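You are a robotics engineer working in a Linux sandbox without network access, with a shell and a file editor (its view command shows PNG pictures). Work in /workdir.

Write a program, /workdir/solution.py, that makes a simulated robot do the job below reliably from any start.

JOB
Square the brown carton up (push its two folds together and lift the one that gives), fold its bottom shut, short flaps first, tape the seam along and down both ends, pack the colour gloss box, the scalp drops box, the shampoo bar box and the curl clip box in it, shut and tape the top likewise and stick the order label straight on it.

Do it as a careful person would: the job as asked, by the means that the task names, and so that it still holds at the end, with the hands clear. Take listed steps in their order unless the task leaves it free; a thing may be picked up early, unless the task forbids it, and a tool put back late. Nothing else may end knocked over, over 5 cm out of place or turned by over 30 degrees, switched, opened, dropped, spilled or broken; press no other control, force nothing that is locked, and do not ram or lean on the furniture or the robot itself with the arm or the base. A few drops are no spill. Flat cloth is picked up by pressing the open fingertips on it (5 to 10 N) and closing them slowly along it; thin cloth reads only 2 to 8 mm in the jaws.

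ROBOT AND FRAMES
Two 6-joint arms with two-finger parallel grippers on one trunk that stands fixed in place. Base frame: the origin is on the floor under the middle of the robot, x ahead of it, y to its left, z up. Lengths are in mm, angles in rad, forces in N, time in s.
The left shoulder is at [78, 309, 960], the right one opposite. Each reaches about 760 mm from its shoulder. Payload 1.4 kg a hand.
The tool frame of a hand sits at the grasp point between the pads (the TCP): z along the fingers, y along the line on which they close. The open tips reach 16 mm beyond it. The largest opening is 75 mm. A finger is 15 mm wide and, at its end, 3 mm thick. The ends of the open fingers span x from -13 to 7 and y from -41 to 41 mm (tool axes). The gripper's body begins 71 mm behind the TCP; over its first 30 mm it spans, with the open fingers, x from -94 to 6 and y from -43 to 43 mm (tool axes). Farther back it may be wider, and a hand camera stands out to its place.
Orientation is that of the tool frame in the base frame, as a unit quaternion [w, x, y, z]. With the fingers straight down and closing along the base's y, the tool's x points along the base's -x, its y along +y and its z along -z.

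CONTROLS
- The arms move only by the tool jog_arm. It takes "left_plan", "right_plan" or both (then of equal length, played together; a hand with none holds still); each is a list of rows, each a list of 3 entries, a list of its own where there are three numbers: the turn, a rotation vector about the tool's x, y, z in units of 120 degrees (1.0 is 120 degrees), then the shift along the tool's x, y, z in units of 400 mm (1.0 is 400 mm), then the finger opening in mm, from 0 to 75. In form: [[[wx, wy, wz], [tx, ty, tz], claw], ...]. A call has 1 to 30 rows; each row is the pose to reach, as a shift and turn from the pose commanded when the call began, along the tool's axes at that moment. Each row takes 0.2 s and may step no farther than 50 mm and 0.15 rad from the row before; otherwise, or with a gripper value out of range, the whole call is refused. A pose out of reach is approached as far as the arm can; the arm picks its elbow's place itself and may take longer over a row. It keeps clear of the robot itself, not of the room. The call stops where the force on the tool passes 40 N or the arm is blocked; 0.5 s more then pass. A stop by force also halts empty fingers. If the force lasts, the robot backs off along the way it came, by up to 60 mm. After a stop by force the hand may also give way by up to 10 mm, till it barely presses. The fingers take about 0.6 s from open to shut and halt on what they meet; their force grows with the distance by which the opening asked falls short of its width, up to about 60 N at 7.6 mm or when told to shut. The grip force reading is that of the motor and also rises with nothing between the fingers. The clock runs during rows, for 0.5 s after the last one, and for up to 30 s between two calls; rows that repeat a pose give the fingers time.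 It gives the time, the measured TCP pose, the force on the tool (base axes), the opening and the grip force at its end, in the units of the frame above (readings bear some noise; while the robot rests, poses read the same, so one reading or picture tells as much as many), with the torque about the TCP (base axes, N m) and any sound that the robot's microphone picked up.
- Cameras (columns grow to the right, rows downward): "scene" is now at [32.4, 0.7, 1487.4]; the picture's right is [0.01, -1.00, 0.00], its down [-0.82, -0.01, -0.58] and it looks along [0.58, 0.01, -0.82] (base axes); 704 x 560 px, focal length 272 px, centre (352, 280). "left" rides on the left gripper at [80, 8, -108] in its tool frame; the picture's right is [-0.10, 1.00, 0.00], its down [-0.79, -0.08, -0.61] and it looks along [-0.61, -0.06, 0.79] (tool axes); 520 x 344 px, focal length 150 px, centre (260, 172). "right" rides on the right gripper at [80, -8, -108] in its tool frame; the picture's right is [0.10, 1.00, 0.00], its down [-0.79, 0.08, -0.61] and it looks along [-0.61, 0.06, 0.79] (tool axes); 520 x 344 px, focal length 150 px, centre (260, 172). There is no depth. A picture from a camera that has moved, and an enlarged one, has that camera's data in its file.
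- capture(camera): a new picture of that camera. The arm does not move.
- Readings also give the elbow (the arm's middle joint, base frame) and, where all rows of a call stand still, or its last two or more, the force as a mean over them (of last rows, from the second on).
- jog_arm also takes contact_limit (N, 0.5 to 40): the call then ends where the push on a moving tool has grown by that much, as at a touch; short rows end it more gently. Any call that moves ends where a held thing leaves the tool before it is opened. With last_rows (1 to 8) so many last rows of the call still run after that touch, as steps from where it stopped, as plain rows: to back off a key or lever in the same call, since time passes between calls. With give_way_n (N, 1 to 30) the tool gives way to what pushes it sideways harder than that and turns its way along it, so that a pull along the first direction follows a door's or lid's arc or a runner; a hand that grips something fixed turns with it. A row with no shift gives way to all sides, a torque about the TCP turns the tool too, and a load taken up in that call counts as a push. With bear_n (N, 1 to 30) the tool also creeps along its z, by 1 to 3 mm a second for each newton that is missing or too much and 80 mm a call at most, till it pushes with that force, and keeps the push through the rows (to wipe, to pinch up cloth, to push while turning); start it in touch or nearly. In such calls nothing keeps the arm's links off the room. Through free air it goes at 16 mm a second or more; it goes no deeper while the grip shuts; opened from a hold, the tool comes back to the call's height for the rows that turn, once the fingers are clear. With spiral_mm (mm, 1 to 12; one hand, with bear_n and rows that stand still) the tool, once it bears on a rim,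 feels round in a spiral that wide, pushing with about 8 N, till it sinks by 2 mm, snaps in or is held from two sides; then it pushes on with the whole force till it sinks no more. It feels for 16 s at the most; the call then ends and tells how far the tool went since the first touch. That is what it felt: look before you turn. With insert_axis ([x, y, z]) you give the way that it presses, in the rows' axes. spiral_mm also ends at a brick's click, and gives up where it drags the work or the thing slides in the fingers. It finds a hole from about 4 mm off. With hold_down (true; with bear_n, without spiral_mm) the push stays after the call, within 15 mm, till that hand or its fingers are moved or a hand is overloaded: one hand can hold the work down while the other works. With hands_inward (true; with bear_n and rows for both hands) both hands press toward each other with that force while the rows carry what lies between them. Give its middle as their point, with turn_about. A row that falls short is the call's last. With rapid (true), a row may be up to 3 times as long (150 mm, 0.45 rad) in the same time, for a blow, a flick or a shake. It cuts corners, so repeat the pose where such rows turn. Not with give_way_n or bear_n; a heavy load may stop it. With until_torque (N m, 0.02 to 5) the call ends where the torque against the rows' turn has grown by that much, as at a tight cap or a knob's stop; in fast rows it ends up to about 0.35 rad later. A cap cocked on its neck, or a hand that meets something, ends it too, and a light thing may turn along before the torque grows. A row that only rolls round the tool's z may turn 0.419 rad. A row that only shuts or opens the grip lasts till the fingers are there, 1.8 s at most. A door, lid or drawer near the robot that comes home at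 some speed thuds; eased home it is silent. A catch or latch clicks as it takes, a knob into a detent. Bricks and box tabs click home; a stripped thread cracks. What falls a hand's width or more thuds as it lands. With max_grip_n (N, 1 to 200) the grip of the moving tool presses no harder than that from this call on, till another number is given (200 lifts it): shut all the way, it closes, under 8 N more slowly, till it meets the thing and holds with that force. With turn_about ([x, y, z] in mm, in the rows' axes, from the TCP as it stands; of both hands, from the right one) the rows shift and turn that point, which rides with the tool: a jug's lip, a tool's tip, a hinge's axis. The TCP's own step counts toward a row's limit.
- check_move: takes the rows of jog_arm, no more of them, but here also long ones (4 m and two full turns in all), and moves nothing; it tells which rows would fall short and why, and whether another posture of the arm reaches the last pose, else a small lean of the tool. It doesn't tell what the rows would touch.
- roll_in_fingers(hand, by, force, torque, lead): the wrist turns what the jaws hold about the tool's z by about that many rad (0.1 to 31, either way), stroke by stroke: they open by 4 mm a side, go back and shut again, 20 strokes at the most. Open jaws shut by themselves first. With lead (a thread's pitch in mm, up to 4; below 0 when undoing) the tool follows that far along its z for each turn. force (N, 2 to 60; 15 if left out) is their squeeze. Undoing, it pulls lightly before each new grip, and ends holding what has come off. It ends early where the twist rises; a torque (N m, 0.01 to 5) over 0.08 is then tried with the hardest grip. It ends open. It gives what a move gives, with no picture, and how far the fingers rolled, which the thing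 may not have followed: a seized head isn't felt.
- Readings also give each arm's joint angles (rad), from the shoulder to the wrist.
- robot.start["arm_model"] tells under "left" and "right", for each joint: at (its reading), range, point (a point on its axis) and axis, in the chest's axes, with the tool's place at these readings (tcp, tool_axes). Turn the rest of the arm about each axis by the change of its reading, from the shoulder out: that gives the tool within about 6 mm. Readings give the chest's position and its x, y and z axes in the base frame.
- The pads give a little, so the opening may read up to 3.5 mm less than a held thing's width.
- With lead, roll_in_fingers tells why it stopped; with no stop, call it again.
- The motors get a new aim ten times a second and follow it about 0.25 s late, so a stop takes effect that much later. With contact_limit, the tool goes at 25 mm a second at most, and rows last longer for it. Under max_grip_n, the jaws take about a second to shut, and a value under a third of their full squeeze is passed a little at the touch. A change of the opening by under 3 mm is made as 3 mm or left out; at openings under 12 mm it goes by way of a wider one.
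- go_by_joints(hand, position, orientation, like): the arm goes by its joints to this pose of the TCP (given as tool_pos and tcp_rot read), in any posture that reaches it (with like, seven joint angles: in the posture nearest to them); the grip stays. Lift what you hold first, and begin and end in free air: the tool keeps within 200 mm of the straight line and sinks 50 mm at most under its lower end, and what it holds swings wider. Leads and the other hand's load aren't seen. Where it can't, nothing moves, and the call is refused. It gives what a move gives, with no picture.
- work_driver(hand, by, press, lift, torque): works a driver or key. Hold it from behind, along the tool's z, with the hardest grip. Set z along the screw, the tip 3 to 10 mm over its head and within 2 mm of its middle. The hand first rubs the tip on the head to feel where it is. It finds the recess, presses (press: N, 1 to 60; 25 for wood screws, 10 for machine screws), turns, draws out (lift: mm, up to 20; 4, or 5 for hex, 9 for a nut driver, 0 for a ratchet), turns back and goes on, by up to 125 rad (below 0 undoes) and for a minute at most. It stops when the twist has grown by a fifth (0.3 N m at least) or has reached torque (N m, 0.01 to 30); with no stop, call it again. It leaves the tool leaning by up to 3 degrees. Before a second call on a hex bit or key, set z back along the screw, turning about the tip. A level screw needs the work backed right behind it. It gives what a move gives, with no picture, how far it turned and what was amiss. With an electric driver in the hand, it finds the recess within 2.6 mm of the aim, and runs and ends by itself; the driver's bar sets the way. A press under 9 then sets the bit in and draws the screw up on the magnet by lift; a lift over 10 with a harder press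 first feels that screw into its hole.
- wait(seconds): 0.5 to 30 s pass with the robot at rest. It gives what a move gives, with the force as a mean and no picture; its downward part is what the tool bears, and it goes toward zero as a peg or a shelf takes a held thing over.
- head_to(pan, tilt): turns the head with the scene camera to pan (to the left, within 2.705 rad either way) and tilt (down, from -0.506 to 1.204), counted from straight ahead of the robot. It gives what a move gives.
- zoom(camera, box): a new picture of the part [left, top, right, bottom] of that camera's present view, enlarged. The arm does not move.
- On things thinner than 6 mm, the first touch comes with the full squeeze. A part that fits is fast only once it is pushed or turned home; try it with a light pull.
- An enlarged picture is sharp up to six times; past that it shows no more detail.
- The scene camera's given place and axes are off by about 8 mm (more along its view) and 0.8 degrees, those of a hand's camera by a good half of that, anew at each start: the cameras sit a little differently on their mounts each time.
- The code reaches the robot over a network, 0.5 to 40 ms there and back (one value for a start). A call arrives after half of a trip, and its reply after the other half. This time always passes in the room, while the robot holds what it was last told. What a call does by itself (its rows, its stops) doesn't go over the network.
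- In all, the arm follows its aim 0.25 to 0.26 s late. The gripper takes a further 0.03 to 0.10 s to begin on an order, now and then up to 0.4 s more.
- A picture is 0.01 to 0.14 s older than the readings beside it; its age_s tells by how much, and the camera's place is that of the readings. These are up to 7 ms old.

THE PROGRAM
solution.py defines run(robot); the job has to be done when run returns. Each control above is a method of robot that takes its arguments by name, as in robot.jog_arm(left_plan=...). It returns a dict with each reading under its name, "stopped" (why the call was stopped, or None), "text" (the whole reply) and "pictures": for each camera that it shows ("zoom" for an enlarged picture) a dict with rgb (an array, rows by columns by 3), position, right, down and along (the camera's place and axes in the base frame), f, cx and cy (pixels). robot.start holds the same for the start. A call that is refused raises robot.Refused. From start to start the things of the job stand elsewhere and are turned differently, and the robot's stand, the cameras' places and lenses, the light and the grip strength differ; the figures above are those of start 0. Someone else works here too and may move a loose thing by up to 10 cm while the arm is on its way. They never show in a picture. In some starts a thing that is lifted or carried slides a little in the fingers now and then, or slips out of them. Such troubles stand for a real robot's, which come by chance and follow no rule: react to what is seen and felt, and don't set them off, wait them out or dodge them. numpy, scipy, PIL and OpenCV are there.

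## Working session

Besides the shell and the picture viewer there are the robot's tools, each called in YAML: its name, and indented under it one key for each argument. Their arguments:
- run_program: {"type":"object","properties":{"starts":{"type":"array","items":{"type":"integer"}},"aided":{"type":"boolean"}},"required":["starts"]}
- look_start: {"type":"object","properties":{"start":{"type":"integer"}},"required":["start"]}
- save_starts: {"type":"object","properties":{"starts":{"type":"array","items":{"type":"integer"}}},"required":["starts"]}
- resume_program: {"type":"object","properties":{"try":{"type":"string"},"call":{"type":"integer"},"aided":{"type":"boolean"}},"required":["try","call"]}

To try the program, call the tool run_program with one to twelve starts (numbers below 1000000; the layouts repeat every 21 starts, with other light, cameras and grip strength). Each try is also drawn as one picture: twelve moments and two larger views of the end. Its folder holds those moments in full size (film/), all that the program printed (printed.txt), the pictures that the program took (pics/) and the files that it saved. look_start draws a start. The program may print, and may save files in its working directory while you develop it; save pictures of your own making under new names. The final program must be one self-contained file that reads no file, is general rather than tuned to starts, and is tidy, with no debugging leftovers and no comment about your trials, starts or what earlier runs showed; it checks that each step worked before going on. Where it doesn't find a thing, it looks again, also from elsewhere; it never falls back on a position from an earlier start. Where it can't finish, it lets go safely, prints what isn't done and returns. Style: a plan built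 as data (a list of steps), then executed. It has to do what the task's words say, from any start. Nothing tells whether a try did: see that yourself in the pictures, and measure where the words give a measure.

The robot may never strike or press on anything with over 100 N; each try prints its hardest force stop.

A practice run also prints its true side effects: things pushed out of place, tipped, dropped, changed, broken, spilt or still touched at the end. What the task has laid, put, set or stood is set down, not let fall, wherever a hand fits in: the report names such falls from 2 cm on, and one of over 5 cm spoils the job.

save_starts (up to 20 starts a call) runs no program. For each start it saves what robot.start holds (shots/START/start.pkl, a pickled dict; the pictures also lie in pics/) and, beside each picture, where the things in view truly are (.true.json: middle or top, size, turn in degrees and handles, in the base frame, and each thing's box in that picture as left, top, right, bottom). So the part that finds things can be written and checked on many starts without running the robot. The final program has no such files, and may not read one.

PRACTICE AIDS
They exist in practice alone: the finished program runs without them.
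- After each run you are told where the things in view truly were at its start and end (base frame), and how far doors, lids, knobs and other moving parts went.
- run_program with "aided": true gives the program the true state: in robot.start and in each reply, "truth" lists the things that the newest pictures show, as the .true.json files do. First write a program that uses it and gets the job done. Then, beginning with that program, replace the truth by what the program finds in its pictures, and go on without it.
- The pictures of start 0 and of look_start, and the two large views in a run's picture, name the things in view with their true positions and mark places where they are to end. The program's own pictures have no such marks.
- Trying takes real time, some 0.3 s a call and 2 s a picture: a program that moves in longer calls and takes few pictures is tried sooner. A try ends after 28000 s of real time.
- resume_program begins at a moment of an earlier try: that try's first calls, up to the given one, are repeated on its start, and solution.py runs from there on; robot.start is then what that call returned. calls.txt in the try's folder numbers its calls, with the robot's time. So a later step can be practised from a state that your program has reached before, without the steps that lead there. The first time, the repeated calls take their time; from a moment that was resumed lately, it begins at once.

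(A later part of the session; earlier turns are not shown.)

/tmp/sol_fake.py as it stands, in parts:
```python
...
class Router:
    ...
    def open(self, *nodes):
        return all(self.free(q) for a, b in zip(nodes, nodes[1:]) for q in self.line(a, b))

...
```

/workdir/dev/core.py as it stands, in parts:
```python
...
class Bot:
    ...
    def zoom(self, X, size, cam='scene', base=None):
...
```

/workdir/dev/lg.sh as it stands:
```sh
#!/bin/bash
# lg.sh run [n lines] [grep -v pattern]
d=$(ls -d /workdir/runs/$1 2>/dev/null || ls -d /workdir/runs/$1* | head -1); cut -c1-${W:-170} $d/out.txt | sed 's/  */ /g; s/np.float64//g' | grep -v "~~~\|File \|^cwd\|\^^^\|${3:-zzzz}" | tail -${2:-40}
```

```bash
cd /workdir && W=170 dev/lg.sh 089_start24 400 | awk '/== stand/{f=1} f' | head -60; python3 dev/resurvey.py 089_start28 089_start32
```

```text
== stand done #403 t=714.7 cpu=7.4
 seen #404 [ 426.8 -116.6 864. ] psi=104.4 ang=87.5 s=[0.47, 0.47] moved=[0. 0.] 0.0
 TRUE #404 [ 431.5 -116.5 864. ] psi=104.8 ang=86.8 up=[-0. -0.] n=11
aim 0.52 [('l', (0.64), [-0.0, -0.41, -0.91], [0.0, 0.91, -0.41]), ('r', 0.58, [0.0, 0.41, -0.91], [-0.0, -0.91, -0.41])]
aim 0.52 [('l', (0.64), [-0.0, -0.41, -0.91], [0.0, 0.91, -0.41]), ('r', 0.58, [0.0, 0.41, -0.91], [-0.0, -0.91, -0.41])]
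fold {'left': (('left', -1), 0.0), 'right': (('right', -1), 0.0)}
 seen #411 [ 428.2 -116.8 864. ] psi=103.9 ang=88.1 s=[0.46, 0.45] moved=[ 1.4 -0.2] -0.5
 TRUE #411 [ 431.5 -116.5 864. ] psi=104.8 ang=86.8 up=[0. 0.] n=11
 near #414 t=738.8 l tip=[396.5 11. 957.2] e=[-0.1 2.5 0.9] re=[ 0.4 0. -0. ] w=0.0
 near #414 t=738.8 r tip=[ 456.8 -242. 953.6] e=[-2.7 0.2 -2.7] re=[-0.2 1.1 -0.2] w=0.0
 trace 1 f=1.0 lag=-2 l a=9 e=[-2. -1. 1.] r a=9 e=[-0. 0. -4.]
 trace 2 f=0.9 lag=-10 l a=18 e=[-1. -3. 1.] r a=18 e=[-3. 6. -4.]
 trace 3 f=0.5 lag=5 l a=27 e=[-3. 3. 4.] r a=27 e=[-2. -1. -1.]
 trace 4 f=0.7 lag=11 l a=36 e=[0. 3. 4.] r a=36 e=[ 3. -5. 2.]
 trace 4 f=1.1 lag=2 l a=36 e=[ 0. -3. 4.] r a=36 e=[ 5. -0. 2.]
 trace 5 f=1.2 lag=8 l a=45 e=[ 0. -2. 6.] r a=45 e=[ 6. -2. 3.]
 trace 5 f=1.5 lag=7 l a=45 e=[-1. -2. 6.] r a=45 e=[ 6. -2. 3.]
 trace 5 f=1.8 lag=6 l a=45 e=[-0. -1. 5.] r a=45 e=[ 6. -2. 2.]
 trace 5 f=2.0 lag=-10 l a=45 e=[-1. -2. -3.] r a=45 e=[-2. 3. -7.]
 trace 6 f=1.6 lag=-9 l a=54 e=[-4. -4. -7.] r a=54 e=[ 4. 2. -2.]
 trace 7 f=1.2 lag=-3 l a=63 e=[-3. 1. -7.] r a=63 e=[ 9. -2. 1.]
 trace 8 f=1.1 lag=2 l a=72 e=[-4. 2. -2.] r a=72 e=[13. -6. 1.]
 trace 9 f=1.2 lag=8 l a=81 e=[-3. 5. 2.] r a=81 e=[15. -8. 4.]
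 trace 9 f=1.5 lag=7 l a=81 e=[-3. 5. 2.] r a=81 e=[14. -9. 3.]
 trace 9 f=1.8 lag=8 l a=81 e=[-4. 4. 2.] r a=81 e=[14. -8. 4.]
 trace 9 f=2.1 lag=8 l a=81 e=[-4. 4. 1.] r a=81 e=[14. -8. 4.]
 trace 9 f=2.4 lag=6 l a=81 e=[-4. 4. 0.] r a=81 e=[14. -8. 3.]
 trace 10 f=2.7 lag=8 l a=90 e=[-7. 8. -1.] r a=90 e=[19. -4. 10.]
 trace 10 f=3.0 lag=9 l a=90 e=[-6. 9. 0.] r a=90 e=[17. -4. 9.]
 trace 10 f=3.4 lag=8 l a=90 e=[-6. 8. -1.] r a=90 e=[17. -4. 9.]
 trace 10 f=3.5 lag=7 l a=90 e=[-6. 8. -1.] r a=90 e=[17. -4. 8.]
 trace 10 f=3.5 lag=7 l a=90 e=[-6. 9. -1.] r a=90 e=[17. -3. 8.]
 trace 10 f=3.5 lag=7 l a=90 e=[-7. 8. -1.] r a=90 e=[17. -3. 8.]
 trace 10 f=3.5 lag=7 l a=90 e=[-7. 8. -1.] r a=90 e=[17. -4. 8.]
 trace 10 f=3.5 lag=7 l a=90 e=[-7. 8. -1.] r a=90 e=[17. -4. 8.]
 trace 10 f=3.5 lag=7 l a=90 e=[-7. 8. -1.] r a=90 e=[17. -4. 8.]
 trace 10 f=3.5 lag=7 l a=90 e=[-7. 8. -2.] r a=90 e=[17. -4. 9.]
 seen #455 [ 616.6 -334.2 864. ] psi=86.7 ang=91.9 fb=-10 rb=54 bb=47 s=[0.15, 0.24, 0.23, 0.23, 0.23, 0.2, 0.3, 0.43, 0.35, 0.4] moved=[ 188.4 -217.3] -17.2
 TRUE #455 [ 428.8 -203.6 864. ] psi=65.5 ang=91.9 up=[-0. 0.] n=3
MISHAP short the short flaps do not stay down # 455
 seen #469 [ 617. -329.3 864. ] psi=86.7 ang=89.3 fb=-10 rb=54 bb=47 s=[0.29, 0.35, 0.4, 0.37] moved=[0.3 4.9] 0.1
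 TRUE #469 [ 428.8 -203.8 864. ] psi=67.9 ang=89.3 up=[-0. 0.] n=3
hold right (0, -10, -1) [ 429.2 -140. 105. ] 0.61
 clamped #476 t=870.3 r tip=[ 668.5 -331.1 930.3] e=[-1.8 -0.6 -3.9] re=[ 0.1 0.2 -0.2] w=0.0
MISHAP short the flap is not in the fingers # 476
 seen #492 [ 617.5 -320.6 864. ] psi=87.2 ang=81.8 fb=-10 rb=54 bb=47 s=[0.35, 0.35, 0.45, 0.39] moved=[0.5 8.7] 0.5
 TRUE #492 [ 428.2 -204.9 864. ] psi=74.2 ang=81.8 up=[-0. 0.] n=3
hold right (0, 0, -1) [ 429.2 -140. 105. ] 0.58
 clamped #499 t=917.5 r tip=[ 664.6 -334.8 927.2] e=[-4.9 -1. -6.5] re=[ 0.3 1.1 -0.2] w=0.0
MISHAP short the flap is not in the fingers # 499
 seen #515 [ 617.1 -319. 864. ] psi=86.1 ang=81.4 fb=-10 rb=54 bb=47 s=[0.34, 0.34, 0.46, 0.45] moved=[-0.3 1.6] -1.1
 TRUE #515 [ 428.1 -205.3 864. ] psi=74.4 ang=81.4 up=[-0. 0.] n=3
hold right (0, 0, -1) [ 429.2 -140. 105. ] 0.58
 clamped #523 t=965.6 r tip=[ 667.7 -334.6 930.9] e=[-1.2 -0.7 -3. ] re=[ 0.1 0.1 -0.1] w=0.0
MISHAP short the flap is not in the fingers # 523
089_start28 the scalp drops box is not to be seen [0.76, 1.08, 1.26, 0.86, 1.09] [[10.0, -4.0]] [ 0.  0. 90.]
089_start32 the carton is not to be seen [0.69, 1.03, 1.36, 0.92, 1.15, 1.02, 0.98, 1.17, 0.44, 0.36] [[-6.0, 0.0], [-7.0, 1.0], [-7.0, 2.0], [-7.0, 0.0]] [ 0.  0. 90.]
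```

```bash
cd /workdir && python3 - <<'E'
import json
for l in open('runs/089_start24/truth.jsonl'):
    d=json.loads(l)
    if 404<=d['n']<=456:
        print(d['n'],d['call'],d['args'])
        for t in d['truth'] or []:
            if 'carton' in t['name']: print('    ',t['name'],t.get('centre'),t.get('now'),t.get('yaw'))
E
ls runs/089_start24/pics | sed -n 1,200p | tr '\n' ' ' | cut -c1-1500; cat dev/last.sh
```

```text
404 zoom {'camera': 'scene', 'box': [251, 202, 486, 389]}
     brown carton [356.0, -132.0, 864.0] None -75.0
     brown carton inside None None -75.0
     brown carton back bottom flap [506.0, -101.0, 950.0] 1.0 None
     brown carton left bottom flap [403.0, -8.0, 946.0] -0.5 None
     brown carton back wall [507.0, -101.0, 864.0] 93.2 None
     brown carton front bottom flap [356.0, -132.0, 950.0] -0.0 None
     brown carton left wall [403.0, -8.0, 864.0] 86.8 None
     brown carton right bottom flap [460.0, -224.0, 946.0] 0.8 None
     brown carton right wall [460.0, -225.0, 864.0] 86.8 None
     brown carton back top flap [507.0, -101.0, 778.0] 0.3 None
     brown carton left top flap [403.0, -9.0, 782.0] 0.6 None
411 zoom {'camera': 'scene', 'box': [251, 202, 486, 389]}
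     brown carton [356.0, -132.0, 864.0] None -75.0
     brown carton inside None None -75.0
     brown carton left bottom flap [403.0, -8.0, 946.0] -0.5 None
     brown carton right bottom flap [460.0, -224.0, 946.0] 0.8 None
     brown carton left wall [403.0, -8.0, 864.0] 86.8 None
     brown carton right wall [460.0, -225.0, 864.0] 86.8 None
     brown carton front bottom flap [356.0, -132.0, 950.0] -0.0 None
     brown carton back bottom flap [506.0, -101.0, 950.0] 1.0 None
     brown carton left top flap [403.0, -9.0, 782.0] 0.6 None
     brown carton right top flap [460.0, -225.0, 782.0] 0.1 None
     brown carton back wall [507.0, -101.0, 864.0] 93.2 None
451 zoom {'camera': 'scene', 'box': [251, 202, 485, 388]}
     brown carton [358.0, -174.0, 864.0] None -37.0
     brown carton inside None None -37.0
     brown carton front bottom flap [357.0, -175.0, 950.0] -1.4 None
455 zoom {'camera': 'scene', 'box': [154, 125, 583, 466]}
     brown carton [358.0, -174.0, 864.0] None -37.0
     brown carton inside None None -37.0
     brown carton front bottom flap [357.0, -175.0, 950.0] -1.4 None
000_left.json 000_left.png 000_right.json 000_right.png 000_scene.json 000_scene.png 006_scene.json 006_scene.png 007_zoom.json 007_zoom.png 008_zoom.json 008_zoom.png 009_zoom.json 009_zoom.png 014_left.json 014_left.png 019_left.json 019_left.png 024_left.json 024_left.png 029_left.json 029_left.png 034_left.json 034_left.png 040_left.json 040_left.png 045_left.json 045_left.png 051_left.json 051_left.png 056_left.json 056_left.png 061_left.json 061_left.png 070_right.json 070_right.png 075_right.json 075_right.png 081_right.json 081_right.png 101_scene.json 101_scene.png 102_zoom.json 102_zoom.png 103_zoom.json 103_zoom.png 104_zoom.json 104_zoom.png 109_left.json 109_left.png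 114_left.json 114_left.png 118_left.json 118_left.png 123_left.json 123_left.png 127_left.json 127_left.png 133_left.json 133_left.png 137_left.json 137_left.png 143_left.json 143_left.png 147_left.json 147_left.png 152_left.json 152_left.png 160_right.json 160_right.png 164_right.json 164_right.png 170_right.json 170_right.png 175_right.json 175_right.png 180_right.json 180_right.png 185_right.json 185_right.png 189_right.json 189_right.png 194_right.json 194_right.png 198_right.json 198_right.png 203_right.json 203_right.png 206_scene.json 206_scene.png 207_zoom.json 207_zoom.png 209_zoom.json 209_zoom.png 210_zoom.json 210_zoom.png 211_zoom.json 211_zoom.png 219_zoom.json 219_zoom.png 233_left.json 233_left.png 244_zoom.json 244_zoom.png 251_zoom.json 251_zoom.png 264_left.json 264_left.png 275_zo
#!/bin/bash
# usage: last.sh ncols scale [first count] ; montage of zooms of last run
d=$(ls -d /workdir/runs/*/ | tail -1); [ -n "$RUN" ] && d=/workdir/runs/$RUN/
python3 - "$d" "$@" <<'PY'
import sys,glob,os
from PIL import Image, ImageDraw
d=sys.argv[1]; n=int(sys.argv[2]); s=float(sys.argv[3])
fs=sorted(glob.glob(d+'pics/*zoom.png'))
if len(sys.argv)>4:
    a=int(sys.argv[4]); fs=fs[a:]
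    if len(sys.argv)>5: fs=fs[:int(sys.argv[5])]
w=int(704*s); h=max(int(w*Image.open(f).height/Image.open(f).width) for f in fs)
W=Image.new('RGB',(w*n,h*((len(fs)+n-1)//n)))
for j,f in enumerate(fs):
    im=Image.open(f).convert("RGB"); im=im.rotate(180) if im.width==520 and os.environ.get("FLIP") else im; im=im.resize((w,int(im.height*w/im.width)),Image.LANCZOS); ImageDraw.Draw(im).text((3,3),f.split('/')[-1][:-9],fill=(0,255,255))
    W.paste(im,(w*(j%n),h*(j//n)))
W.save('/workdir/v/a.png'); print(d,len(fs))
PY
```

```bash
cd /workdir && python3 - <<'E'
from PIL import Image
import glob
d='runs/089_start24/pics/'
fs=[f for f in sorted(glob.glob(d+'*zoom.png')) if 403<=int(f.split('/')[-1][:3])<=456]
print(fs)
W=Image.new('RGB',(1408,1120))
for j,f in enumerate(fs[:4]):
    W.paste(Image.open(f).convert('RGB').resize((704,560)),(704*(j%2),560*(j//2)))
W.save('v/a.png')
E
```

```text
['runs/089_start24/pics/425_zoom.png', 'runs/089_start24/pics/432_zoom.png', 'runs/089_start24/pics/433_zoom.png', 'runs/089_start24/pics/448_zoom.png', 'runs/089_start24/pics/449_zoom.png', 'runs/089_start24/pics/456_zoom.png']
```

View /workdir/v/a.png

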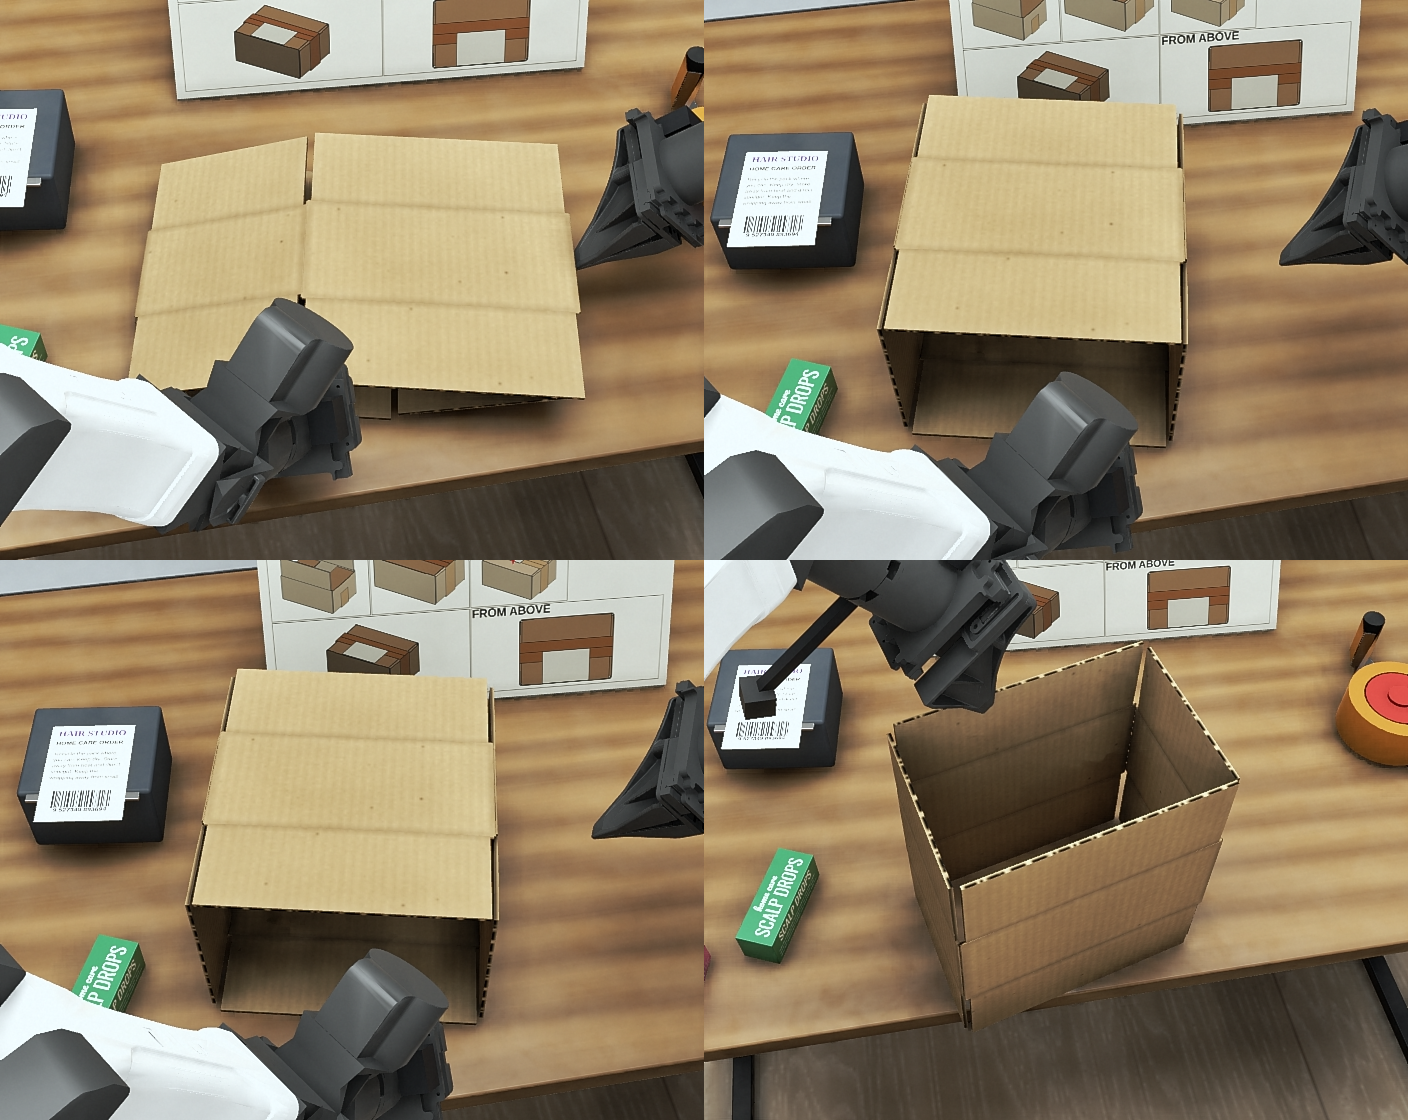

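```bash
cd /workdir && python3 - <<'E'
from PIL import Image
import glob
d='runs/089_start24/pics/'
fs=[f for f in sorted(glob.glob(d+'*zoom.png')) if 457<=int(f.split('/')[-1][:3])<=520]
print(fs)
W=Image.new('RGB',(1408,1120))
for j,f in enumerate(fs[:4]):
    W.paste(Image.open(f).convert('RGB').resize((704,560)),(704*(j%2),560*(j//2)))
W.save('v/a.png')
E
sed -n 395,420p runs/089_start24/calls.txt | cut -c1-100
```

```text
['runs/089_start24/pics/498_zoom.png', 'runs/089_start24/pics/502_zoom.png', 'runs/089_start24/pics/513_zoom.png', 'runs/089_start24/pics/517_zoom.png']
395 700.1 s jog_arm
396 701.2 s jog_arm
397 704.4 s jog_arm
398 709.6 s jog_arm
399 711.1 s jog_arm
400 712.2 s jog_arm
401 713.4 s jog_arm
402 714.7 s jog_arm
403 714.7 s zoom
404 717.0 s zoom
405 729.0 s jog_arm
406 730.4 s jog_arm
407 731.1 s go_by_joints
408 731.8 s go_by_joints
409 732.9 s jog_arm
410 734.1 s jog_arm
411 734.1 s zoom
412 736.6 s jog_arm
413 737.7 s jog_arm
414 738.8 s jog_arm
415 740.4 s jog_arm
416 741.5 s jog_arm
417 742.6 s jog_arm
418 743.8 s jog_arm
419 744.7 s jog_arm
420 745.8 s jog_arm
```

View /workdir/v/a.png

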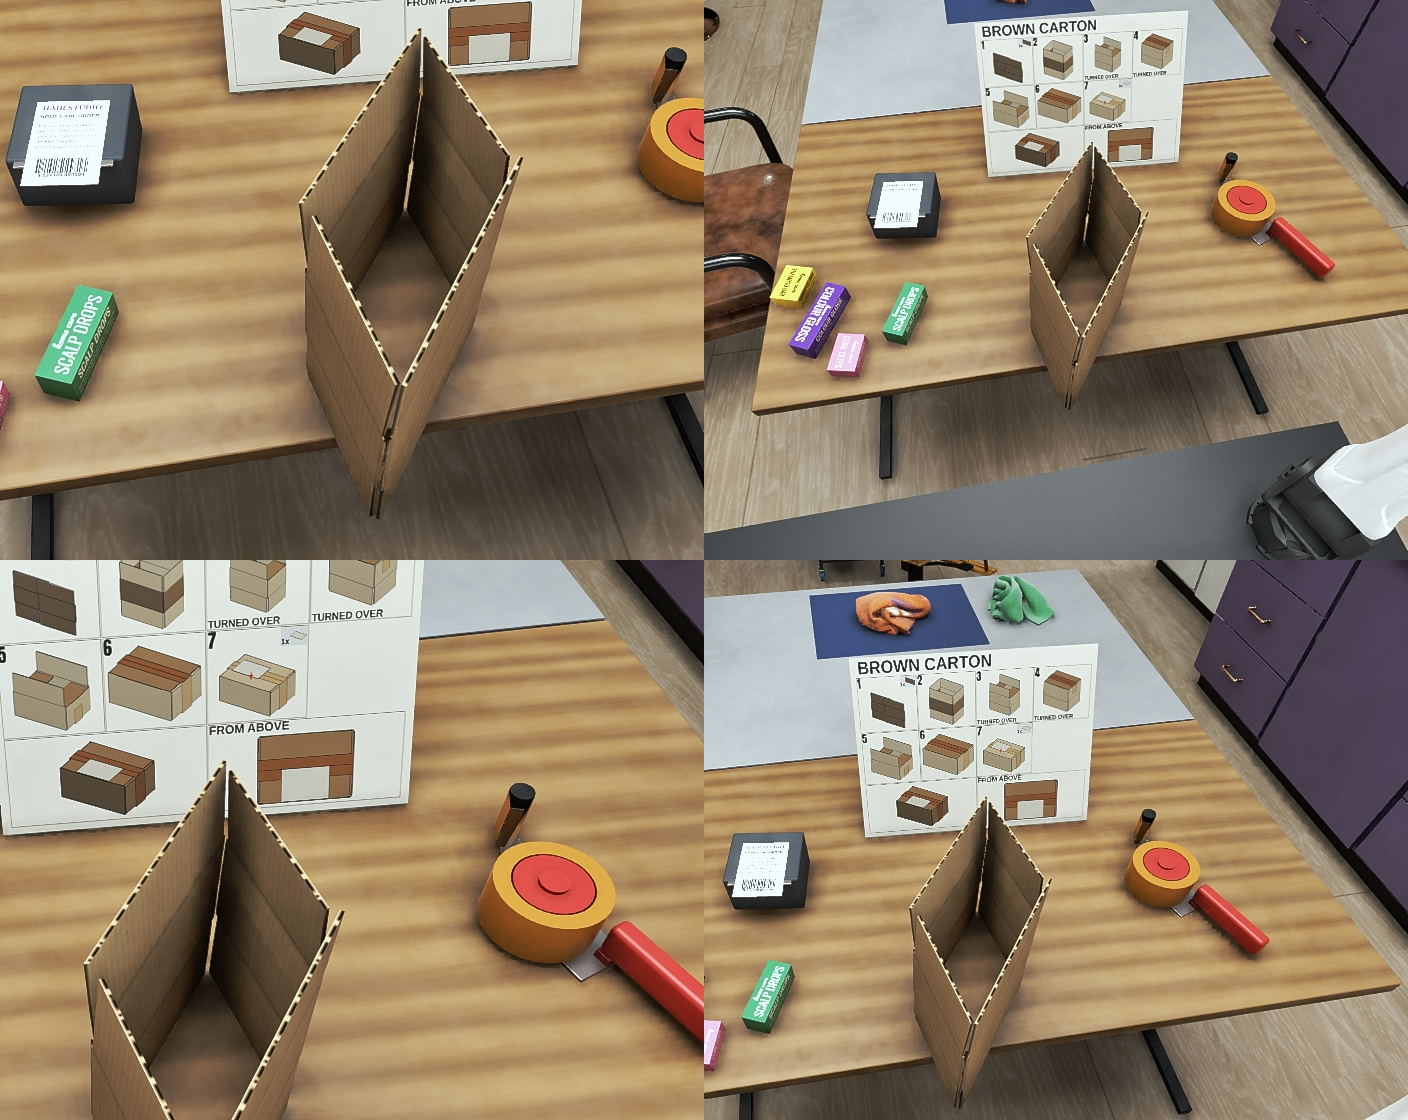

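```bash
cd /workdir && for k in 21 22 23 25 26 27 29 30 31; do echo "--- $k"; W=170 dev/lg.sh 089_start$k 2000 | awk '/== stand/{f=1} /== short/{f=0} f' | grep "TRUE\|trace\|near" | sed 's/trace //; s/[lr] a=[0-9]* e=//g; s/\. / /g; s/\.\]/]/g' | awk '/TRUE/{print; next} /near/{print $4,$5,$6,$7,$8,$9,$10,$11; next} {if ($1<=9) printf "%s | ", $0} END{print ""}' | cut -c1-900; done 2>&1 | head -70
```

```text
--- 21

--- 22

--- 23
 TRUE #363 [ 419.3 -105 864 ] psi=104.7 ang=88.1 up=[-0 0] n=11
 TRUE #370 [ 419.3 -105 864 ] psi=104.8 ang=88.1 up=[-0 -0] n=11
l tip=[381.7 20.2 951.9] e=[-2.6 1.4 -4.3] re=[0.7
r tip=[ 450.8 -229.7 952.6] e=[-0.3 1.2 -3.7]
l e=[-2.6 1.4 -4.3] p=[381.8 26.5 966.6] q=[0.65,
 1 f=1.0 lag=-3 [ 1 -3 -1] [ 1 -1 -3] |  2 f=0.9 lag=2 [ 1 -0 1] [ 1 -2 -0] |  3 f=0.9 lag=10 [ 3 6 -3] [ 2 -8 -0] |  3 f=1.4 lag=4 [ 2 3 -3] [ 2 -2 0] |  4 f=1.5 lag=-2 [ 3 0 -3] [ 1 -0 -1] |  5 f=1.4 lag=-7 [ 3 -2 -6] [ 2 1 -1] |  6 f=1.1 lag=2 [ 0 2 -1] [ 2 -1 1] |  7 f=1.2 lag=2 [ 1 4 -5] [ 2 -6 2] |  8 f=1.3 lag=2 [ 1 10 -4] [ 2 -8 0] |  9 f=1.4 lag=5 [-0 13 0] [ 3 -11 1] |  TRUE #404 [ 420.2 -107.6 864 ] psi=103.6 ang=87.8 up=[0 0] n=2

--- 25
 TRUE #331 [ 423.2 -101 864 ] psi=105.3 ang=86.6 up=[ 0 -0] n=11
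 TRUE #338 [ 423.3 -101 864 ] psi=105.3 ang=86.6 up=[-0 -0] n=11
l tip=[388.1 21 959.2] e=[-0 -0.5 2.8] re=[-0.2
r tip=[ 452.8 -227.6 954.8] e=[-1.5 0.6 -1.5]
 1 f=1.0 lag=-1 [ 0 -3 3] [ 1 -0 1] |  2 f=0.9 lag=4 [1 1 1] [ 1 -3 0] |  3 f=1.1 lag=12 [-0 7 -2] [ 3 -9 -3] |  3 f=1.6 lag=3 [ 2 2 -3] [ 1 -3 2] |  4 f=1.7 lag=1 [ 1 1 -3] [ 2 -1 1] |  5 f=1.8 lag=-5 [ 1 -1 -3] [ 2 1 -2] |  6 f=1.6 lag=3 [0 2 0] [ 2 -0 2] |  7 f=1.7 lag=-1 [ 1 5 -2] [ 2 -4 -3] |  8 f=1.6 lag=3 [ 0 9 -1] [ 2 -9 -2] |  9 f=1.7 lag=1 [ 0 11 -0] [ 2 -12 -2] |  TRUE #373 [ 424.2 -105.6 864 ] psi=103.6 ang=87.9 up=[ 0 -0] n=2

--- 26
 TRUE #269 [ 435 -150.7 864 ] psi=105.1 ang=87.2 up=[-0 -0] n=11
 TRUE #276 [ 435 -150.8 864 ] psi=105.1 ang=87.2 up=[0 0] n=11
l tip=[395.3 -22.3 955.4] e=[ 2.1 -0.8 -0.9]
r tip=[ 460.4 -272.9 956.9] e=[ 0.3 -1.9
 1 f=1.0 lag=-2 [ 5 -3 7] [1 0 1] |  2 f=0.9 lag=4 [4 1 4] [ 1 -2 1] |  3 f=1.1 lag=8 [2 7 0] [ 2 -3 -1] |  3 f=1.4 lag=3 [4 3 2] [-1 -1 -1] |  4 f=1.5 lag=1 [2 2 3] [ 1 0 -3] |  5 f=1.6 lag=0 [ 2 -0 4] [ 1 -0 -3] |  6 f=1.6 lag=-3 [ 3 -2 0] [ 1 -0 -3] |  7 f=1.4 lag=3 [1 3 1] [ 2 -6 -2] |  8 f=1.5 lag=10 [1 9 3] [ 3 -11 1] |  8 f=2.0 lag=-1 [ 1 6 -2] [ 3 -10 -5] |  9 f=1.9 lag=4 [1 9 1] [ 2 -12 -0] |  TRUE #310 [ 435.5 -152.1 864 ] psi=103.6 ang=87.8 rb=89 up=[-0 0] n=5

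--- 27
 TRUE #307 [ 436.5 -149 864 ] psi=105.3 ang=86.7 up=[-0 -0] n=11
 TRUE #313 [ 436.5 -149 864 ] psi=105.3 ang=86.7 up=[0 0] n=11
l tip=[390.1 -21.5 953.7] e=[-1.8 0.2 -2.6] re=[0.2
r tip=[ 453.9 -272.6 958.1] e=[-0.1 -0.8 1.7]
 1 f=1.0 lag=-3 [2 0 0] [-2 2 -0] |  2 f=0.9 lag=1 [4 3 3] [-2 1 -0] |  3 f=0.9 lag=11 [ 2 9 -2] [-0 -4 2] |  3 f=1.4 lag=5 [ 0 7 -4] [ 1 -0 -0] |  4 f=1.6 lag=-2 [ 2 4 -5] [ 0 2 -1] |  5 f=1.5 lag=-7 [ 2 2 -6] [ 1 3 -2] |  6 f=1.2 lag=-1 [ 2 5 -4] [-1 -1 -2] |  7 f=1.2 lag=3 [-0 11 -1] [-3 -4 -2] |  8 f=1.3 lag=7 [-2 14 -1] [-4 -9 0] |  8 f=1.6 lag=5 [-1 14 -1] [-3 -8 -1] |  9 f=1.8 lag=-13 [-2 15 -7] [-5 -8 -9] |  TRUE #347 [ 440.1 -148.6 864 ] psi=104.0 ang=87.4 rb=97 up=[ 0 -0] n=5

--- 29
 TRUE #218 [ 432.5 -142.3 864 ] psi=104.8 ang=85.3 up=[0 0] n=11
 TRUE #224 [ 432.5 -142.2 864 ] psi=104.8 ang=85.3 up=[-0 -0] n=11
l tip=[402.2 -10.6 958.5] e=[ 0.6 -0.5 2.1]
r tip=[ 461.9 -261.3 957.4] e=[ 1.2 -0.4
 1 f=1.0 lag=1 [ 1 -1 3] [ 1 -1 1] |  2 f=1.0 lag=4 [ 3 3 -0] [ 1 -2 1] |  3 f=1.2 lag=9 [ 1 10 -5] [ 2 -2 1] |  3 f=1.6 lag=3 [ 1 7 -4] [ 1 2 -1] |  4 f=1.7 lag=0 [ 2 7 -3] [ 1 3 -2] |  5 f=1.7 lag=1 [ 1 6 -2] [ 1 2 -1] |  6 f=1.7 lag=1 [ 2 6 -3] [-1 -2 -2] |  7 f=1.7 lag=5 [-0 11 -2] [-2 -6 -1] |  8 f=1.9 lag=9 [-1 15 0] [ -3 -10 1] |  8 f=2.3 lag=7 [ 0 14 -0] [-3 -9 -0] |  8 f=2.5 lag=7 [ 0 14 0] [-2 -9 -0] |  8 f=2.8 lag=-32 [ -2 9 -17] [-10 -3 -20] |  9 f=1.6 lag=-23 [ -4 5 -14] [-13 3 -9] |  TRUE #260 [ 433.8 -137.9 864 ] psi=105.3 ang=87.5 up=[-0 -0] n=2

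--- 30
 TRUE #318 [ 440.3 -132.5 864 ] psi=105.6 ang=85.6 up=[-0 -0] n=11
 TRUE #325 [ 440.3 -132.5 864 ] psi=105.5 ang=85.6 up=[-0 -0] n=11
l tip=[398.8 -8.9 956.1] e=[ 0 -0.1 -0.2]
r tip=[ 465.3 -259.2 956.5] e=[ 0.9 -0.6
 1 f=1.0 lag=-0 [-1 -1 -0] [-0 -1 -0] |  2 f=1.0 lag=2 [-0 1 1] [-2 -1 -0] |  3 f=1.1 lag=12 [-3 8 -4] [ 1 -8 -0] |  3 f=1.6 lag=-0 [-1 2 -2] [-1 0 -3] |  4 f=1.5 lag=1 [-2 3 -1] [ 0 0 -2] |  5 f=1.6 lag=2 [-2 3 -1] [ 1 -1 -0] |  6 f=1.6 lag=3 [-2 3 0] [ 1 -1 0] |  7 f=1.8 lag=-3 [-1 6 -3] [-1 -4 -5] |  8 f=1.7 lag=10 [-2 12 3] [ -0 -10 1] |  8 f=2.1 lag=7 [-2 12 2] [ 1 -9 -2] |  8 f=2.3 lag=6 [-2 12 2] [ 1 -9 -2] |  9 f=2.6 lag=-17 [ -3 8 -16] [-3 -9 -4] |  TRUE #358 [ 441.1 -131.1 864 ] psi=104.0 ang=87.9 up=[-0 0] n=2

--- 31
 TRUE #250 [ 406.5 -117.5 864 ] psi=105.9 ang=84.9 up=[-0 0] n=11
 TRUE #257 [ 406.5 -117.5 864 ] psi=105.9 ang=84.9 up=[-0 0] n=11
l tip=[380.3 1.1 957.5] e=[-0.1 -0.6 1.2] re=[
r tip=[ 447.7 -247.2 956.1] e=[ 0.2 0.3
 1 f=1.0 lag=-2 [-0 -2 2] [1 1 0] |  2 f=0.9 lag=1 [ 0 -0 2] [ 2 -0 1] |  3 f=1.0 lag=9 [ 2 4 -1] [ 3 -6 1] |  3 f=1.3 lag=3 [2 0 1] [ 3 -4 -2] |  4 f=1.5 lag=4 [ 1 -2 2] [ 0 -6 -0] |  5 f=1.6 lag=2 [ 2 -2 1] [ 1 -5 -0] |  6 f=1.7 lag=3 [ 2 -3 1] [ 1 -5 1] |  7 f=1.8 lag=4 [2 2 1] [ 1 -8 -2] |  8 f=2.0 lag=6 [3 8 3] [ 1 -12 -2] | 
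```

```bash
cd /workdir && for k in 27 29 23 25 26; do echo "--- $k"; W=190 dev/lg.sh 089_start$k 3000 | awk '/== tshort/{f=1} /== tlong/{f=0} f' | grep -v "^aim\|TRUE\|!! reach" | sed 's/trace //; s/\. / /g; s/\.\]/]/g' | awk '/^ [0-9]+ f=/{ if (++n<=0) print; next} {print}' | cut -c1-170 | head -16; W=190 dev/lg.sh 089_start$k 3000 | awk '/== tshort/{f=1} /== tlong/{f=0} f' | grep -B1 "^fold" | grep "^aim"; done
```

```text
--- 27
== tshort done #899 t=1727.0 cpu=18.9
 seen #903 [ 417.1 -149 789.8] psi=-73.7 ang=87.3 fb=90 rb=90 rt=89 bb=90 lb=90 lt=62 s=[0.57, 0.57, 0.56, 0.56, 0.56] moved=[-0.2 -0 ] -0.1
fold {'left': (('front', 1), (50.0)), 'right': (('left', 1), (30.0))}
 no route left [(1, 176), (35, 13)] 10 1 [-1.15, 0.2, 1.54, 1.4, 1.57, -0.1] [1.33, 0.82, 1.55, -0.14, 2.19, -1.59]
 no route left [(1, 176), (35, 13)] 10 1 [-1.15, 0.2, 1.54, 1.4, 1.57, -0.1] [1.33, 0.82, 1.55, -0.14, 2.19, -1.59]
 seen #914 [ 416.9 -149 789.8] psi=-73.5 ang=87.8 fb=90 rb=90 rt=89 bb=90 lb=90 lt=62 s=[0.55, 0.55] moved=[-0.1 -0 ] 0.2
 near #917 t=1797.7 l tip=[ 348.7 -226.2 889.5] e=[1 0.6 0.5] re=[-0.3 -0.2 0.1] w=0.0
 near #917 t=1797.7 r tip=[ 470.3 -224.2 862.6] e=[-1 -0.9 -1.9] re=[-0.2 0.2 -0.1] w=0.0
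 no route left [(1, 27), (1, 176)] 1 10 [1.24, 0.83, 1.55, -0.18, 2.12, -1.66] [-1.15, 0.2, 1.54, 1.4, 1.57, -0.1]
 seen #948 [ 472.9 -136.6 789.8] psi=-78.7 ang=87.2 fb=90 rb=90 rt=89 bb=90 lb=90 lt=86 s=[0.36, 0.57, 0.57, 0.58, 0.58] moved=[56 12.4] -5.2
 near #954 t=1874.3 l tip=[445 -16.1 809.1] e=[ 0.5 0.4 -0.1] re=[ 0.3 -0.1 0 ] w=0.0
 near #954 t=1874.3 r tip=[ 504.5 -257.2 810.7] e=[-0.9 -0 -0.2] re=[0 0 0.1] w=0.0
 seen #959 [ 424.4 -147.3 789.8] psi=-74.3 ang=87.4 fb=90 rb=90 rt=89 bb=90 lb=90 lt=86 s=[0.59, 0.59] moved=[3.7 2.7] 0.7
fold {'left': (('front', 1), (50.0)), 'right': (('left', 1), (30.0))}
 no route left [(1, 21), (35, 17)] 8 1 [0.49, 0.72, 1.73, 0.43, 0.99, 1.09] [1.32, 0.82, 1.56, -0.15, 2.18, -1.6]
 no route left [(1, 21), (35, 17)] 8 1 [0.49, 0.72, 1.73, 0.43, 0.99, 1.09] [1.32, 0.82, 1.56, -0.15, 2.18, -1.6]
aim 0.44 [('l', (0.54), [0.72, -0.49, -0.5], [0.69, 0.62, 0.38]), ('r', (0.44), [0.04, 0.2, -0.98], [0.5, -0.85, -0.16])]
aim 0.44 [('l', (0.67), [0.72, -0.49, -0.5], [0.69, 0.62, 0.38]), ('r', (0.44), [0.04, 0.2, -0.98], [0.5, -0.85, -0.16])]
aim 0.44 [('l', (0.73), [0.72, -0.49, -0.5], [0.69, 0.62, 0.38]), ('r', (0.44), [0.04, 0.2, -0.98], [0.5, -0.85, -0.16])]
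aim 0.48 [('l', (0.74), [0.72, -0.49, -0.5], [0.69, 0.62, 0.38]), ('r', (0.48), [0.04, 0.2, -0.98], [0.5, -0.85, -0.16])]
aim 1.0 [('l', 1.0, [0.57, -0.48, -0.67], [-0.62, 0.29, -0.73]), ('r', 1.0, [0.18, 0.56, -0.81], [-0.82, -0.37, -0.44])]
--- 29
== tshort done #1305 t=2591.4 cpu=19.3
 seen #1309 [ 432.3 -136.9 789.8] psi=-74.0 ang=90.4 fb=90 rb=90 rt=89 bb=90 lb=90 lt=61 s=[0.55, 0.55, 0.55, 0.55, 0.56] moved=[-0.2 -0.3] 0.1
fold {'left': (('front', 1), (50.0)), 'right': (('left', 1), (30.0))}
 seen #1319 [ 432.3 -136.9 789.8] psi=-74.0 ang=90.4 fb=90 rb=90 rt=89 bb=90 lb=90 lt=61 s=[0.55, 0.31] moved=[0 0] 0.0
 near #1322 t=2661.4 l tip=[ 358.8 -213.5 884 ] e=[-0.3 0.6 -1.1] re=[ 0.2 -0.2 0.3] w=0.0
 near #1322 t=2661.4 r tip=[ 485.6 -209.3 866.9] e=[-0.6 0.1 -0.7] re=[-0.2 0.1 0 ] w=0.0
 ?? #1345 l e=[-19.5 -8.6 -8.7] p=[ 389.8 -196.3 856.8] q=[1.1, 0.79, 1.57, -0.09, 2.19, 1.28] dq=[-1.5 -0.1 -0.8 -0.3 2.1 0 ] cmd=[-1.3 -2.1 -1.9 0.8 2.9 0.7] apart=48 t
 seen #1354 [ 475.6 -128.7 789.8] psi=-82.1 ang=90.4 fb=90 rb=90 rt=89 bb=90 lb=90 lt=86 s=[0.38, 0.54, 0.54, 0.54, 0.54] moved=[43.3 8.2] -8.1
 near #1360 t=2734.6 l tip=[461.3 -5.6 811.8] e=[ 1.9 -0.9 2 ] re=[ 0 -0.1 -0 ] w=0.0
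 near #1360 t=2734.6 r tip=[ 491.3 -250.5 806.2] e=[-2.4 1.4 -4.6] re=[0.2 0.3 0.1] w=0.0
 ?? near #1360 r e=[-2.4 1.4 -4.6] p=[ 488.1 -256.2 820.9] q=[-0.14, 0.68, 1.74, 0.57, 1.18, 1.47] dq=[-0.1 -0.4 -0.6 0.6 0.1 -0 ] cmd=[ 0.1 1.1 0.5 -1.1 1.1 -0.7] apart=
 seen #1365 [ 440.8 -133.8 789.8] psi=-73.4 ang=90.2 fb=90 rb=90 rt=89 bb=90 lb=90 lt=86 s=[0.56, 0.56] moved=[6.5 6.2] 1.6
fold {'left': (('front', 1), (50.0)), 'right': (('left', 1), (30.0))}
 no route left [(1, 22), (1, 25)] 8 1 [0.51, 0.65, 1.75, 0.52, 1.21, 1.6] [1.3, 0.79, 1.62, -0.19, 2.16, -1.62]
 no route left [(1, 22), (1, 25)] 8 1 [0.51, 0.65, 1.75, 0.52, 1.21, 1.6] [1.3, 0.79, 1.62, -0.19, 2.16, -1.62]
 seen #1376 [ 440.8 -133.8 789.8] psi=-73.4 ang=90.2 fb=90 rb=90 rt=89 bb=90 lb=90 lt=86 s=[0.46, 0.46] moved=[0 0] 0.0
aim 0.61 [('l', 1.0, [0.83, -0.26, -0.5], [-0.54, -0.6, -0.59]), ('r', (0.61), [0.16, -0.13, -0.98], [0.01, 0.99, -0.13])]
aim 0.47 [('l', (0.77), [0.72, -0.49, -0.5], [0.69, 0.62, 0.38]), ('r', (0.47), [0.04, 0.2, -0.98], [0.5, -0.85, -0.16])]
aim 0.47 [('l', (0.79), [0.72, -0.49, -0.5], [0.69, 0.62, 0.38]), ('r', (0.47), [0.04, 0.2, -0.98], [0.5, -0.85, -0.16])]
aim 0.53 [('l', 1.0, [0.57, -0.48, -0.67], [0.78, 0.57, 0.25]), ('r', (0.53), [0.2, 0.35, -0.91], [-0.46, -0.79, -0.41])]
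aim 1.0 [('l', 1.0, [0.57, -0.48, -0.67], [0.78, 0.57, 0.25]), ('r', 1.0, [0.35, 0.2, -0.91], [-0.79, -0.46, -0.41])]
--- 23
== tshort done #1044 t=1975.7 cpu=20.1
 seen #1048 [ 419 -146.3 789.8] psi=-75.5 ang=88.5 fb=90 rb=90 rt=89 bb=90 lb=90 lt=62 s=[0.53, 0.53, 0.53, 0.53, 0.53] moved=[ 0.2 -0.2] 0.0
fold {'left': (('front', 1), (50.0)), 'right': (('left', 1), (30.0))}
 no route left [(38, 172), (35, 22)] 10 1 [-1.15, 0.22, 1.5, 1.42, 1.57, -0.1] [1.29, 0.74, 1.49, 0.17, 2.0, -1.5]
 no route left [(38, 172), (35, 22)] 10 1 [-1.15, 0.22, 1.5, 1.42, 1.57, -0.1] [1.29, 0.74, 1.49, 0.17, 2.0, -1.5]
 seen #1058 [ 419 -146.5 789.8] psi=-75.6 ang=88.9 fb=90 rb=90 rt=89 bb=90 lb=90 lt=62 s=[0.53, 0.53] moved=[ 0 -0.2] -0.1
 near #1061 t=2044.2 l tip=[ 343.1 -216.4 885.2] e=[-0.7 2.6 -1.9] re=[ 0.5 0.2 -0 ] w=0.0
 near #1061 t=2044.2 r tip=[ 469.1 -219.4 865.4] e=[ 0.7 -0.3 0.7] re=[ 0.1 -0.2 -0.1] w=0.0
 seen #1094 [ 465.6 -141.2 789.8] psi=-82.4 ang=89.1 fb=90 rb=90 rt=89 bb=90 lb=90 lt=86 s=[0.32, 0.51, 0.52, 0.51, 0.51] moved=[46.5 5.3] -6.8
 near #1100 t=2121.6 l tip=[448.7 -16.1 805.9] e=[-0.9 2.2 -3.1] re=[-0 -0 -0.1] w=0.0
 near #1100 t=2121.6 r tip=[ 487 -263.9 811 ] e=[0.8 0.3 0.1] re=[-0 -0.1 -0.1] w=0.0
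 seen #1105 [ 424.3 -146.9 789.8] psi=-71.8 ang=88.8 fb=90 rb=90 rt=89 bb=90 lb=90 lt=86 s=[0.55, 0.55] moved=[6.9 3.1] 3.2
fold {'left': (('front', 1), (50.0)), 'right': (('left', 1), (30.0))}
 no route left [(1, 22), (0, 24)] 8 1 [0.47, 0.71, 1.73, 0.45, 0.99, 1.07] [1.27, 0.77, 1.43, 0.19, 1.98, -1.51]
 no route left [(1, 22), (30, 16)] 8 1 [0.47, 0.71, 1.73, 0.45, 0.99, 1.07] [1.27, 0.77, 1.43, 0.19, 1.98, -1.51]
 seen #1116 [ 424.2 -146 789.8] psi=-71.8 ang=89.4 fb=90 rb=90 rt=89 bb=90 lb=90 lt=86 s=[0.53, 0.53] moved=[-0.2 0.8] 0.0
aim 0.5 [('l', (0.86), [0.57, -0.48, -0.67], [0.78, 0.57, 0.25]), ('r', (0.5), [0.2, 0.35, -0.91], [-0.46, -0.79, -0.41])]
aim 0.5 [('l', 1.0, [0.57, -0.48, -0.67], [0.78, 0.57, 0.25]), ('r', (0.5), [0.2, 0.35, -0.91], [-0.46, -0.79, -0.41])]
aim 1.0 [('l', 1.0, [0.72, -0.49, -0.5], [-0.13, 0.61, -0.78]), ('r', 1.0, [0.35, 0.2, -0.91], [-0.44, -0.83, -0.35])]
--- 25
== tshort done #1011 t=1955.4 cpu=19.8
 seen #1015 [ 416.1 -148.4 789.8] psi=-76.2 ang=89.8 fb=90 rb=90 rt=89 bb=90 bt=-3 lb=90 lt=62 s=[0.57, 0.57, 0.57, 0.57, 0.57] moved=[-0.2 -0 ] -0.0
fold {'left': (('front', 1), (50.0)), 'right': (('left', 1), (30.0))}
 seen #1026 [ 415.9 -148.5 789.8] psi=-75.8 ang=90.2 fb=90 rb=90 rt=89 bb=90 bt=-3 lb=90 lt=62 s=[0.56, 0.56] moved=[-0.2 -0.2] 0.4
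 near #1028 t=2025.4 l tip=[ 342.9 -219.9 887.7] e=[-0.1 -0.6 -1.1] re=[ 0.1 -0.1 -0.2] w=0.0
 near #1028 t=2025.4 r tip=[ 470 -226.1 864.6] e=[ 1.4 -0.3 0.2] re=[ 0 -0.3 -0.1] w=0.0
 ?? #1049 l e=[-19.9 -11.3 -9.1] p=[ 372.7 -206.1 854.5] q=[1.13, 0.79, 1.79, -0.44, 1.7, -1.62] dq=[-1.5 -0.3 -0.1 -1.1 2.6 0.2] cmd=[-1.4 -2.1 -1.3 0 3.4 1 ] apart=37 t
 seen #1059 [ 452.2 -143.7 789.8] psi=-79.6 ang=89.7 fb=90 ft=5 rb=90 rt=89 bb=90 bt=-2 lb=90 lt=86 s=[0.35, 0.52, 0.54, 0.53, 0.53] moved=[36.4 4.8] -3.8
fold {'left': (('front', 1), (50.0)), 'right': (('left', 1), (30.0))}
 seen #1070 [ 452.2 -143.7 789.8] psi=-79.6 ang=89.7 fb=90 ft=5 rb=90 rt=89 bb=90 bt=-2 lb=90 lt=86 s=[0.48, 0.48] moved=[0 0] 0.0
 near #1073 t=2136.9 l tip=[ 379.3 -212.7 891.8] e=[ 0.3 -1.8 2.3] re=[-0.2 -0.2 -0.1] w=0.0
 near #1073 t=2136.9 r tip=[ 499.5 -224.6 862.4] e=[ 0.1 -0.5 -2 ] re=[ 0.2 -0.1 -0.1] w=0.0
 ?? #1095 l e=[-17.7 0.3 -22.6] p=[ 411.1 -187.3 843.8] q=[1.13, 0.9, 1.61, -0.27, 1.99, -1.73] dq=[-1.3 -0.6 -0.6 -3.8 0.9 -1 ] cmd=[-1.2 -2.4 -1.6 -2.8 2.1 -0.1] apart=
 no route left [(1, 27), (1, 176)] 1 10 [1.18, 0.8, 1.6, -0.23, 2.07, -1.7] [-1.16, 0.21, 1.52, 1.4, 1.57, -0.11]
 seen #1105 [ 517.5 -146.1 789.8] psi=-98.2 ang=90.2 fb=90 rb=90 rt=89 bb=90 lb=90 lt=86 s=[0.18, 0.53, 0.54, 0.53, 0.54] moved=[65.2 -2.4] -18.5
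 near #1111 t=2212.6 l tip=[538.5 -24.2 811 ] e=[-0.4 -0.4 -1 ] re=[0.1 0.1 0.1] w=0.0
aim 0.5 [('l', (0.61), [0.54, -0.68, -0.5], [0.82, 0.56, 0.13]), ('r', (0.5), [0.04, 0.2, -0.98], [0.5, -0.85, -0.16])]
aim 0.58 [('l', (0.7), [0.72, -0.49, -0.5], [0.69, 0.62, 0.38]), ('r', (0.58), [0.04, 0.2, -0.98], [0.5, -0.85, -0.16])]
aim 0.47 [('l', 1.0, [0.57, -0.48, -0.67], [0.78, 0.57, 0.25]), ('r', (0.47), [0.2, 0.35, -0.91], [-0.46, -0.79, -0.41])]
aim 1.0 [('l', 1.0, [0.72, -0.49, -0.5], [-0.45, 0.22, -0.86]), ('r', 1.0, [0.2, 0.35, -0.91], [-0.46, -0.79, -0.41])]
--- 26
== tshort done #896 t=1709.5 cpu=18.9
 seen #900 [ 426.9 -145.6 789.8] psi=-72.1 ang=87.3 fb=90 rb=90 rt=89 bb=90 lb=90 lt=61 s=[0.57, 0.58, 0.58, 0.58, 0.58] moved=[-0.1 0.1] 0.0
fold {'left': (('front', 1), (50.0)), 'right': (('left', 1), (30.0))}
 STOP 903 stopped in row 30 (left hand): the arm was blocked; the commanded pose is now the measured one
MISHAP tlong a hand has run into something or lost its hold # 903
 STOP 907 stopped in row 30 (left hand): the arm was blocked; the commanded pose is now the measured one
 seen #914 [ 426.8 -145.5 789.8] psi=-72.2 ang=87.4 fb=90 rb=90 rt=89 bb=90 lb=90 lt=61 s=[0.57, 0.58, 0.57, 0.58, 0.58] moved=[-0.1 0.1] -0.1
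fold {'left': (('front', 1), (50.0)), 'right': (('left', 1), (30.0))}
 seen #924 [ 426 -144.5 789.8] psi=-72.4 ang=88.1 fb=90 rb=90 rt=89 bb=90 lb=90 lt=61 s=[0.5, 0.28] moved=[-0.7 1 ] -0.2
 near #927 t=1843.7 l tip=[ 357.6 -220.1 887.6] e=[ 1.3 0.9 -0.5] re=[0.2 0.1 0.1] w=0.0
 near #927 t=1843.7 r tip=[ 479.2 -216.3 862.8] e=[-1 1.6 -0.7] re=[0.1 0.2 0.1] w=0.0
 ?? #949 l e=[-14.8 1.5 -20.8] p=[ 392.9 -194.6 845.3] q=[1.05, 0.82, 1.53, 0.02, 1.53, -1.57] dq=[-0.6 -1 -0.7 -1.5 1.8 -0.4] cmd=[-0.3 -2.7 -2 -0.3 2.9 0.3] apart=49 tr
 seen #959 [ 476.2 -136.3 789.8] psi=-84.0 ang=87.6 fb=90 rb=90 rt=89 bb=90 lb=90 lt=86 s=[0.37, 0.55, 0.39, 0.52, 0.55] moved=[50.2 8.2] -11.6
 near #964 t=1915.5 l tip=[460.3 -12.5 808.8] e=[-0.3 1 -0.1] re=[0 0.1 0.1] w=0.0
 near #964 t=1915.5 r tip=[ 494.6 -259.8 810.6] e=[-1.2 -0.7 0.4] re=[ 0 0.3 -0.4] w=0.0
 seen #969 [ 438.2 -144.6 789.8] psi=-70.2 ang=87.2 fb=90 rb=90 rt=89 bb=90 lb=90 lt=86 s=[0.54, 0.53] moved=[13.1 5.4] 4.8
aim 0.6 [('l', 1.0, [0.83, -0.26, -0.5], [-0.54, -0.6, -0.59]), ('r', (0.6), [0.2, 0.35, -0.91], [-0.46, -0.79, -0.41])]
aim 0.48 [('l', (0.59), [0.37, -0.64, -0.67], [0.87, 0.5, -0.0]), ('r', (0.48), [0.0, 0.41, -0.91], [-0.0, -0.91, -0.41])]
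aim 0.49 [('l', (0.54), [0.39, -0.44, -0.81], [-0.91, -0.09, -0.39]), ('r', (0.49), [-0.06, 0.58, -0.81], [-0.85, 0.39, 0.35])]
aim 1.0 [('l', 1.0, [0.72, -0.49, -0.5], [-0.45, 0.22, -0.86]), ('r', 1.0, [0.2, 0.35, -0.91], [-0.46, -0.79, -0.41])]
```

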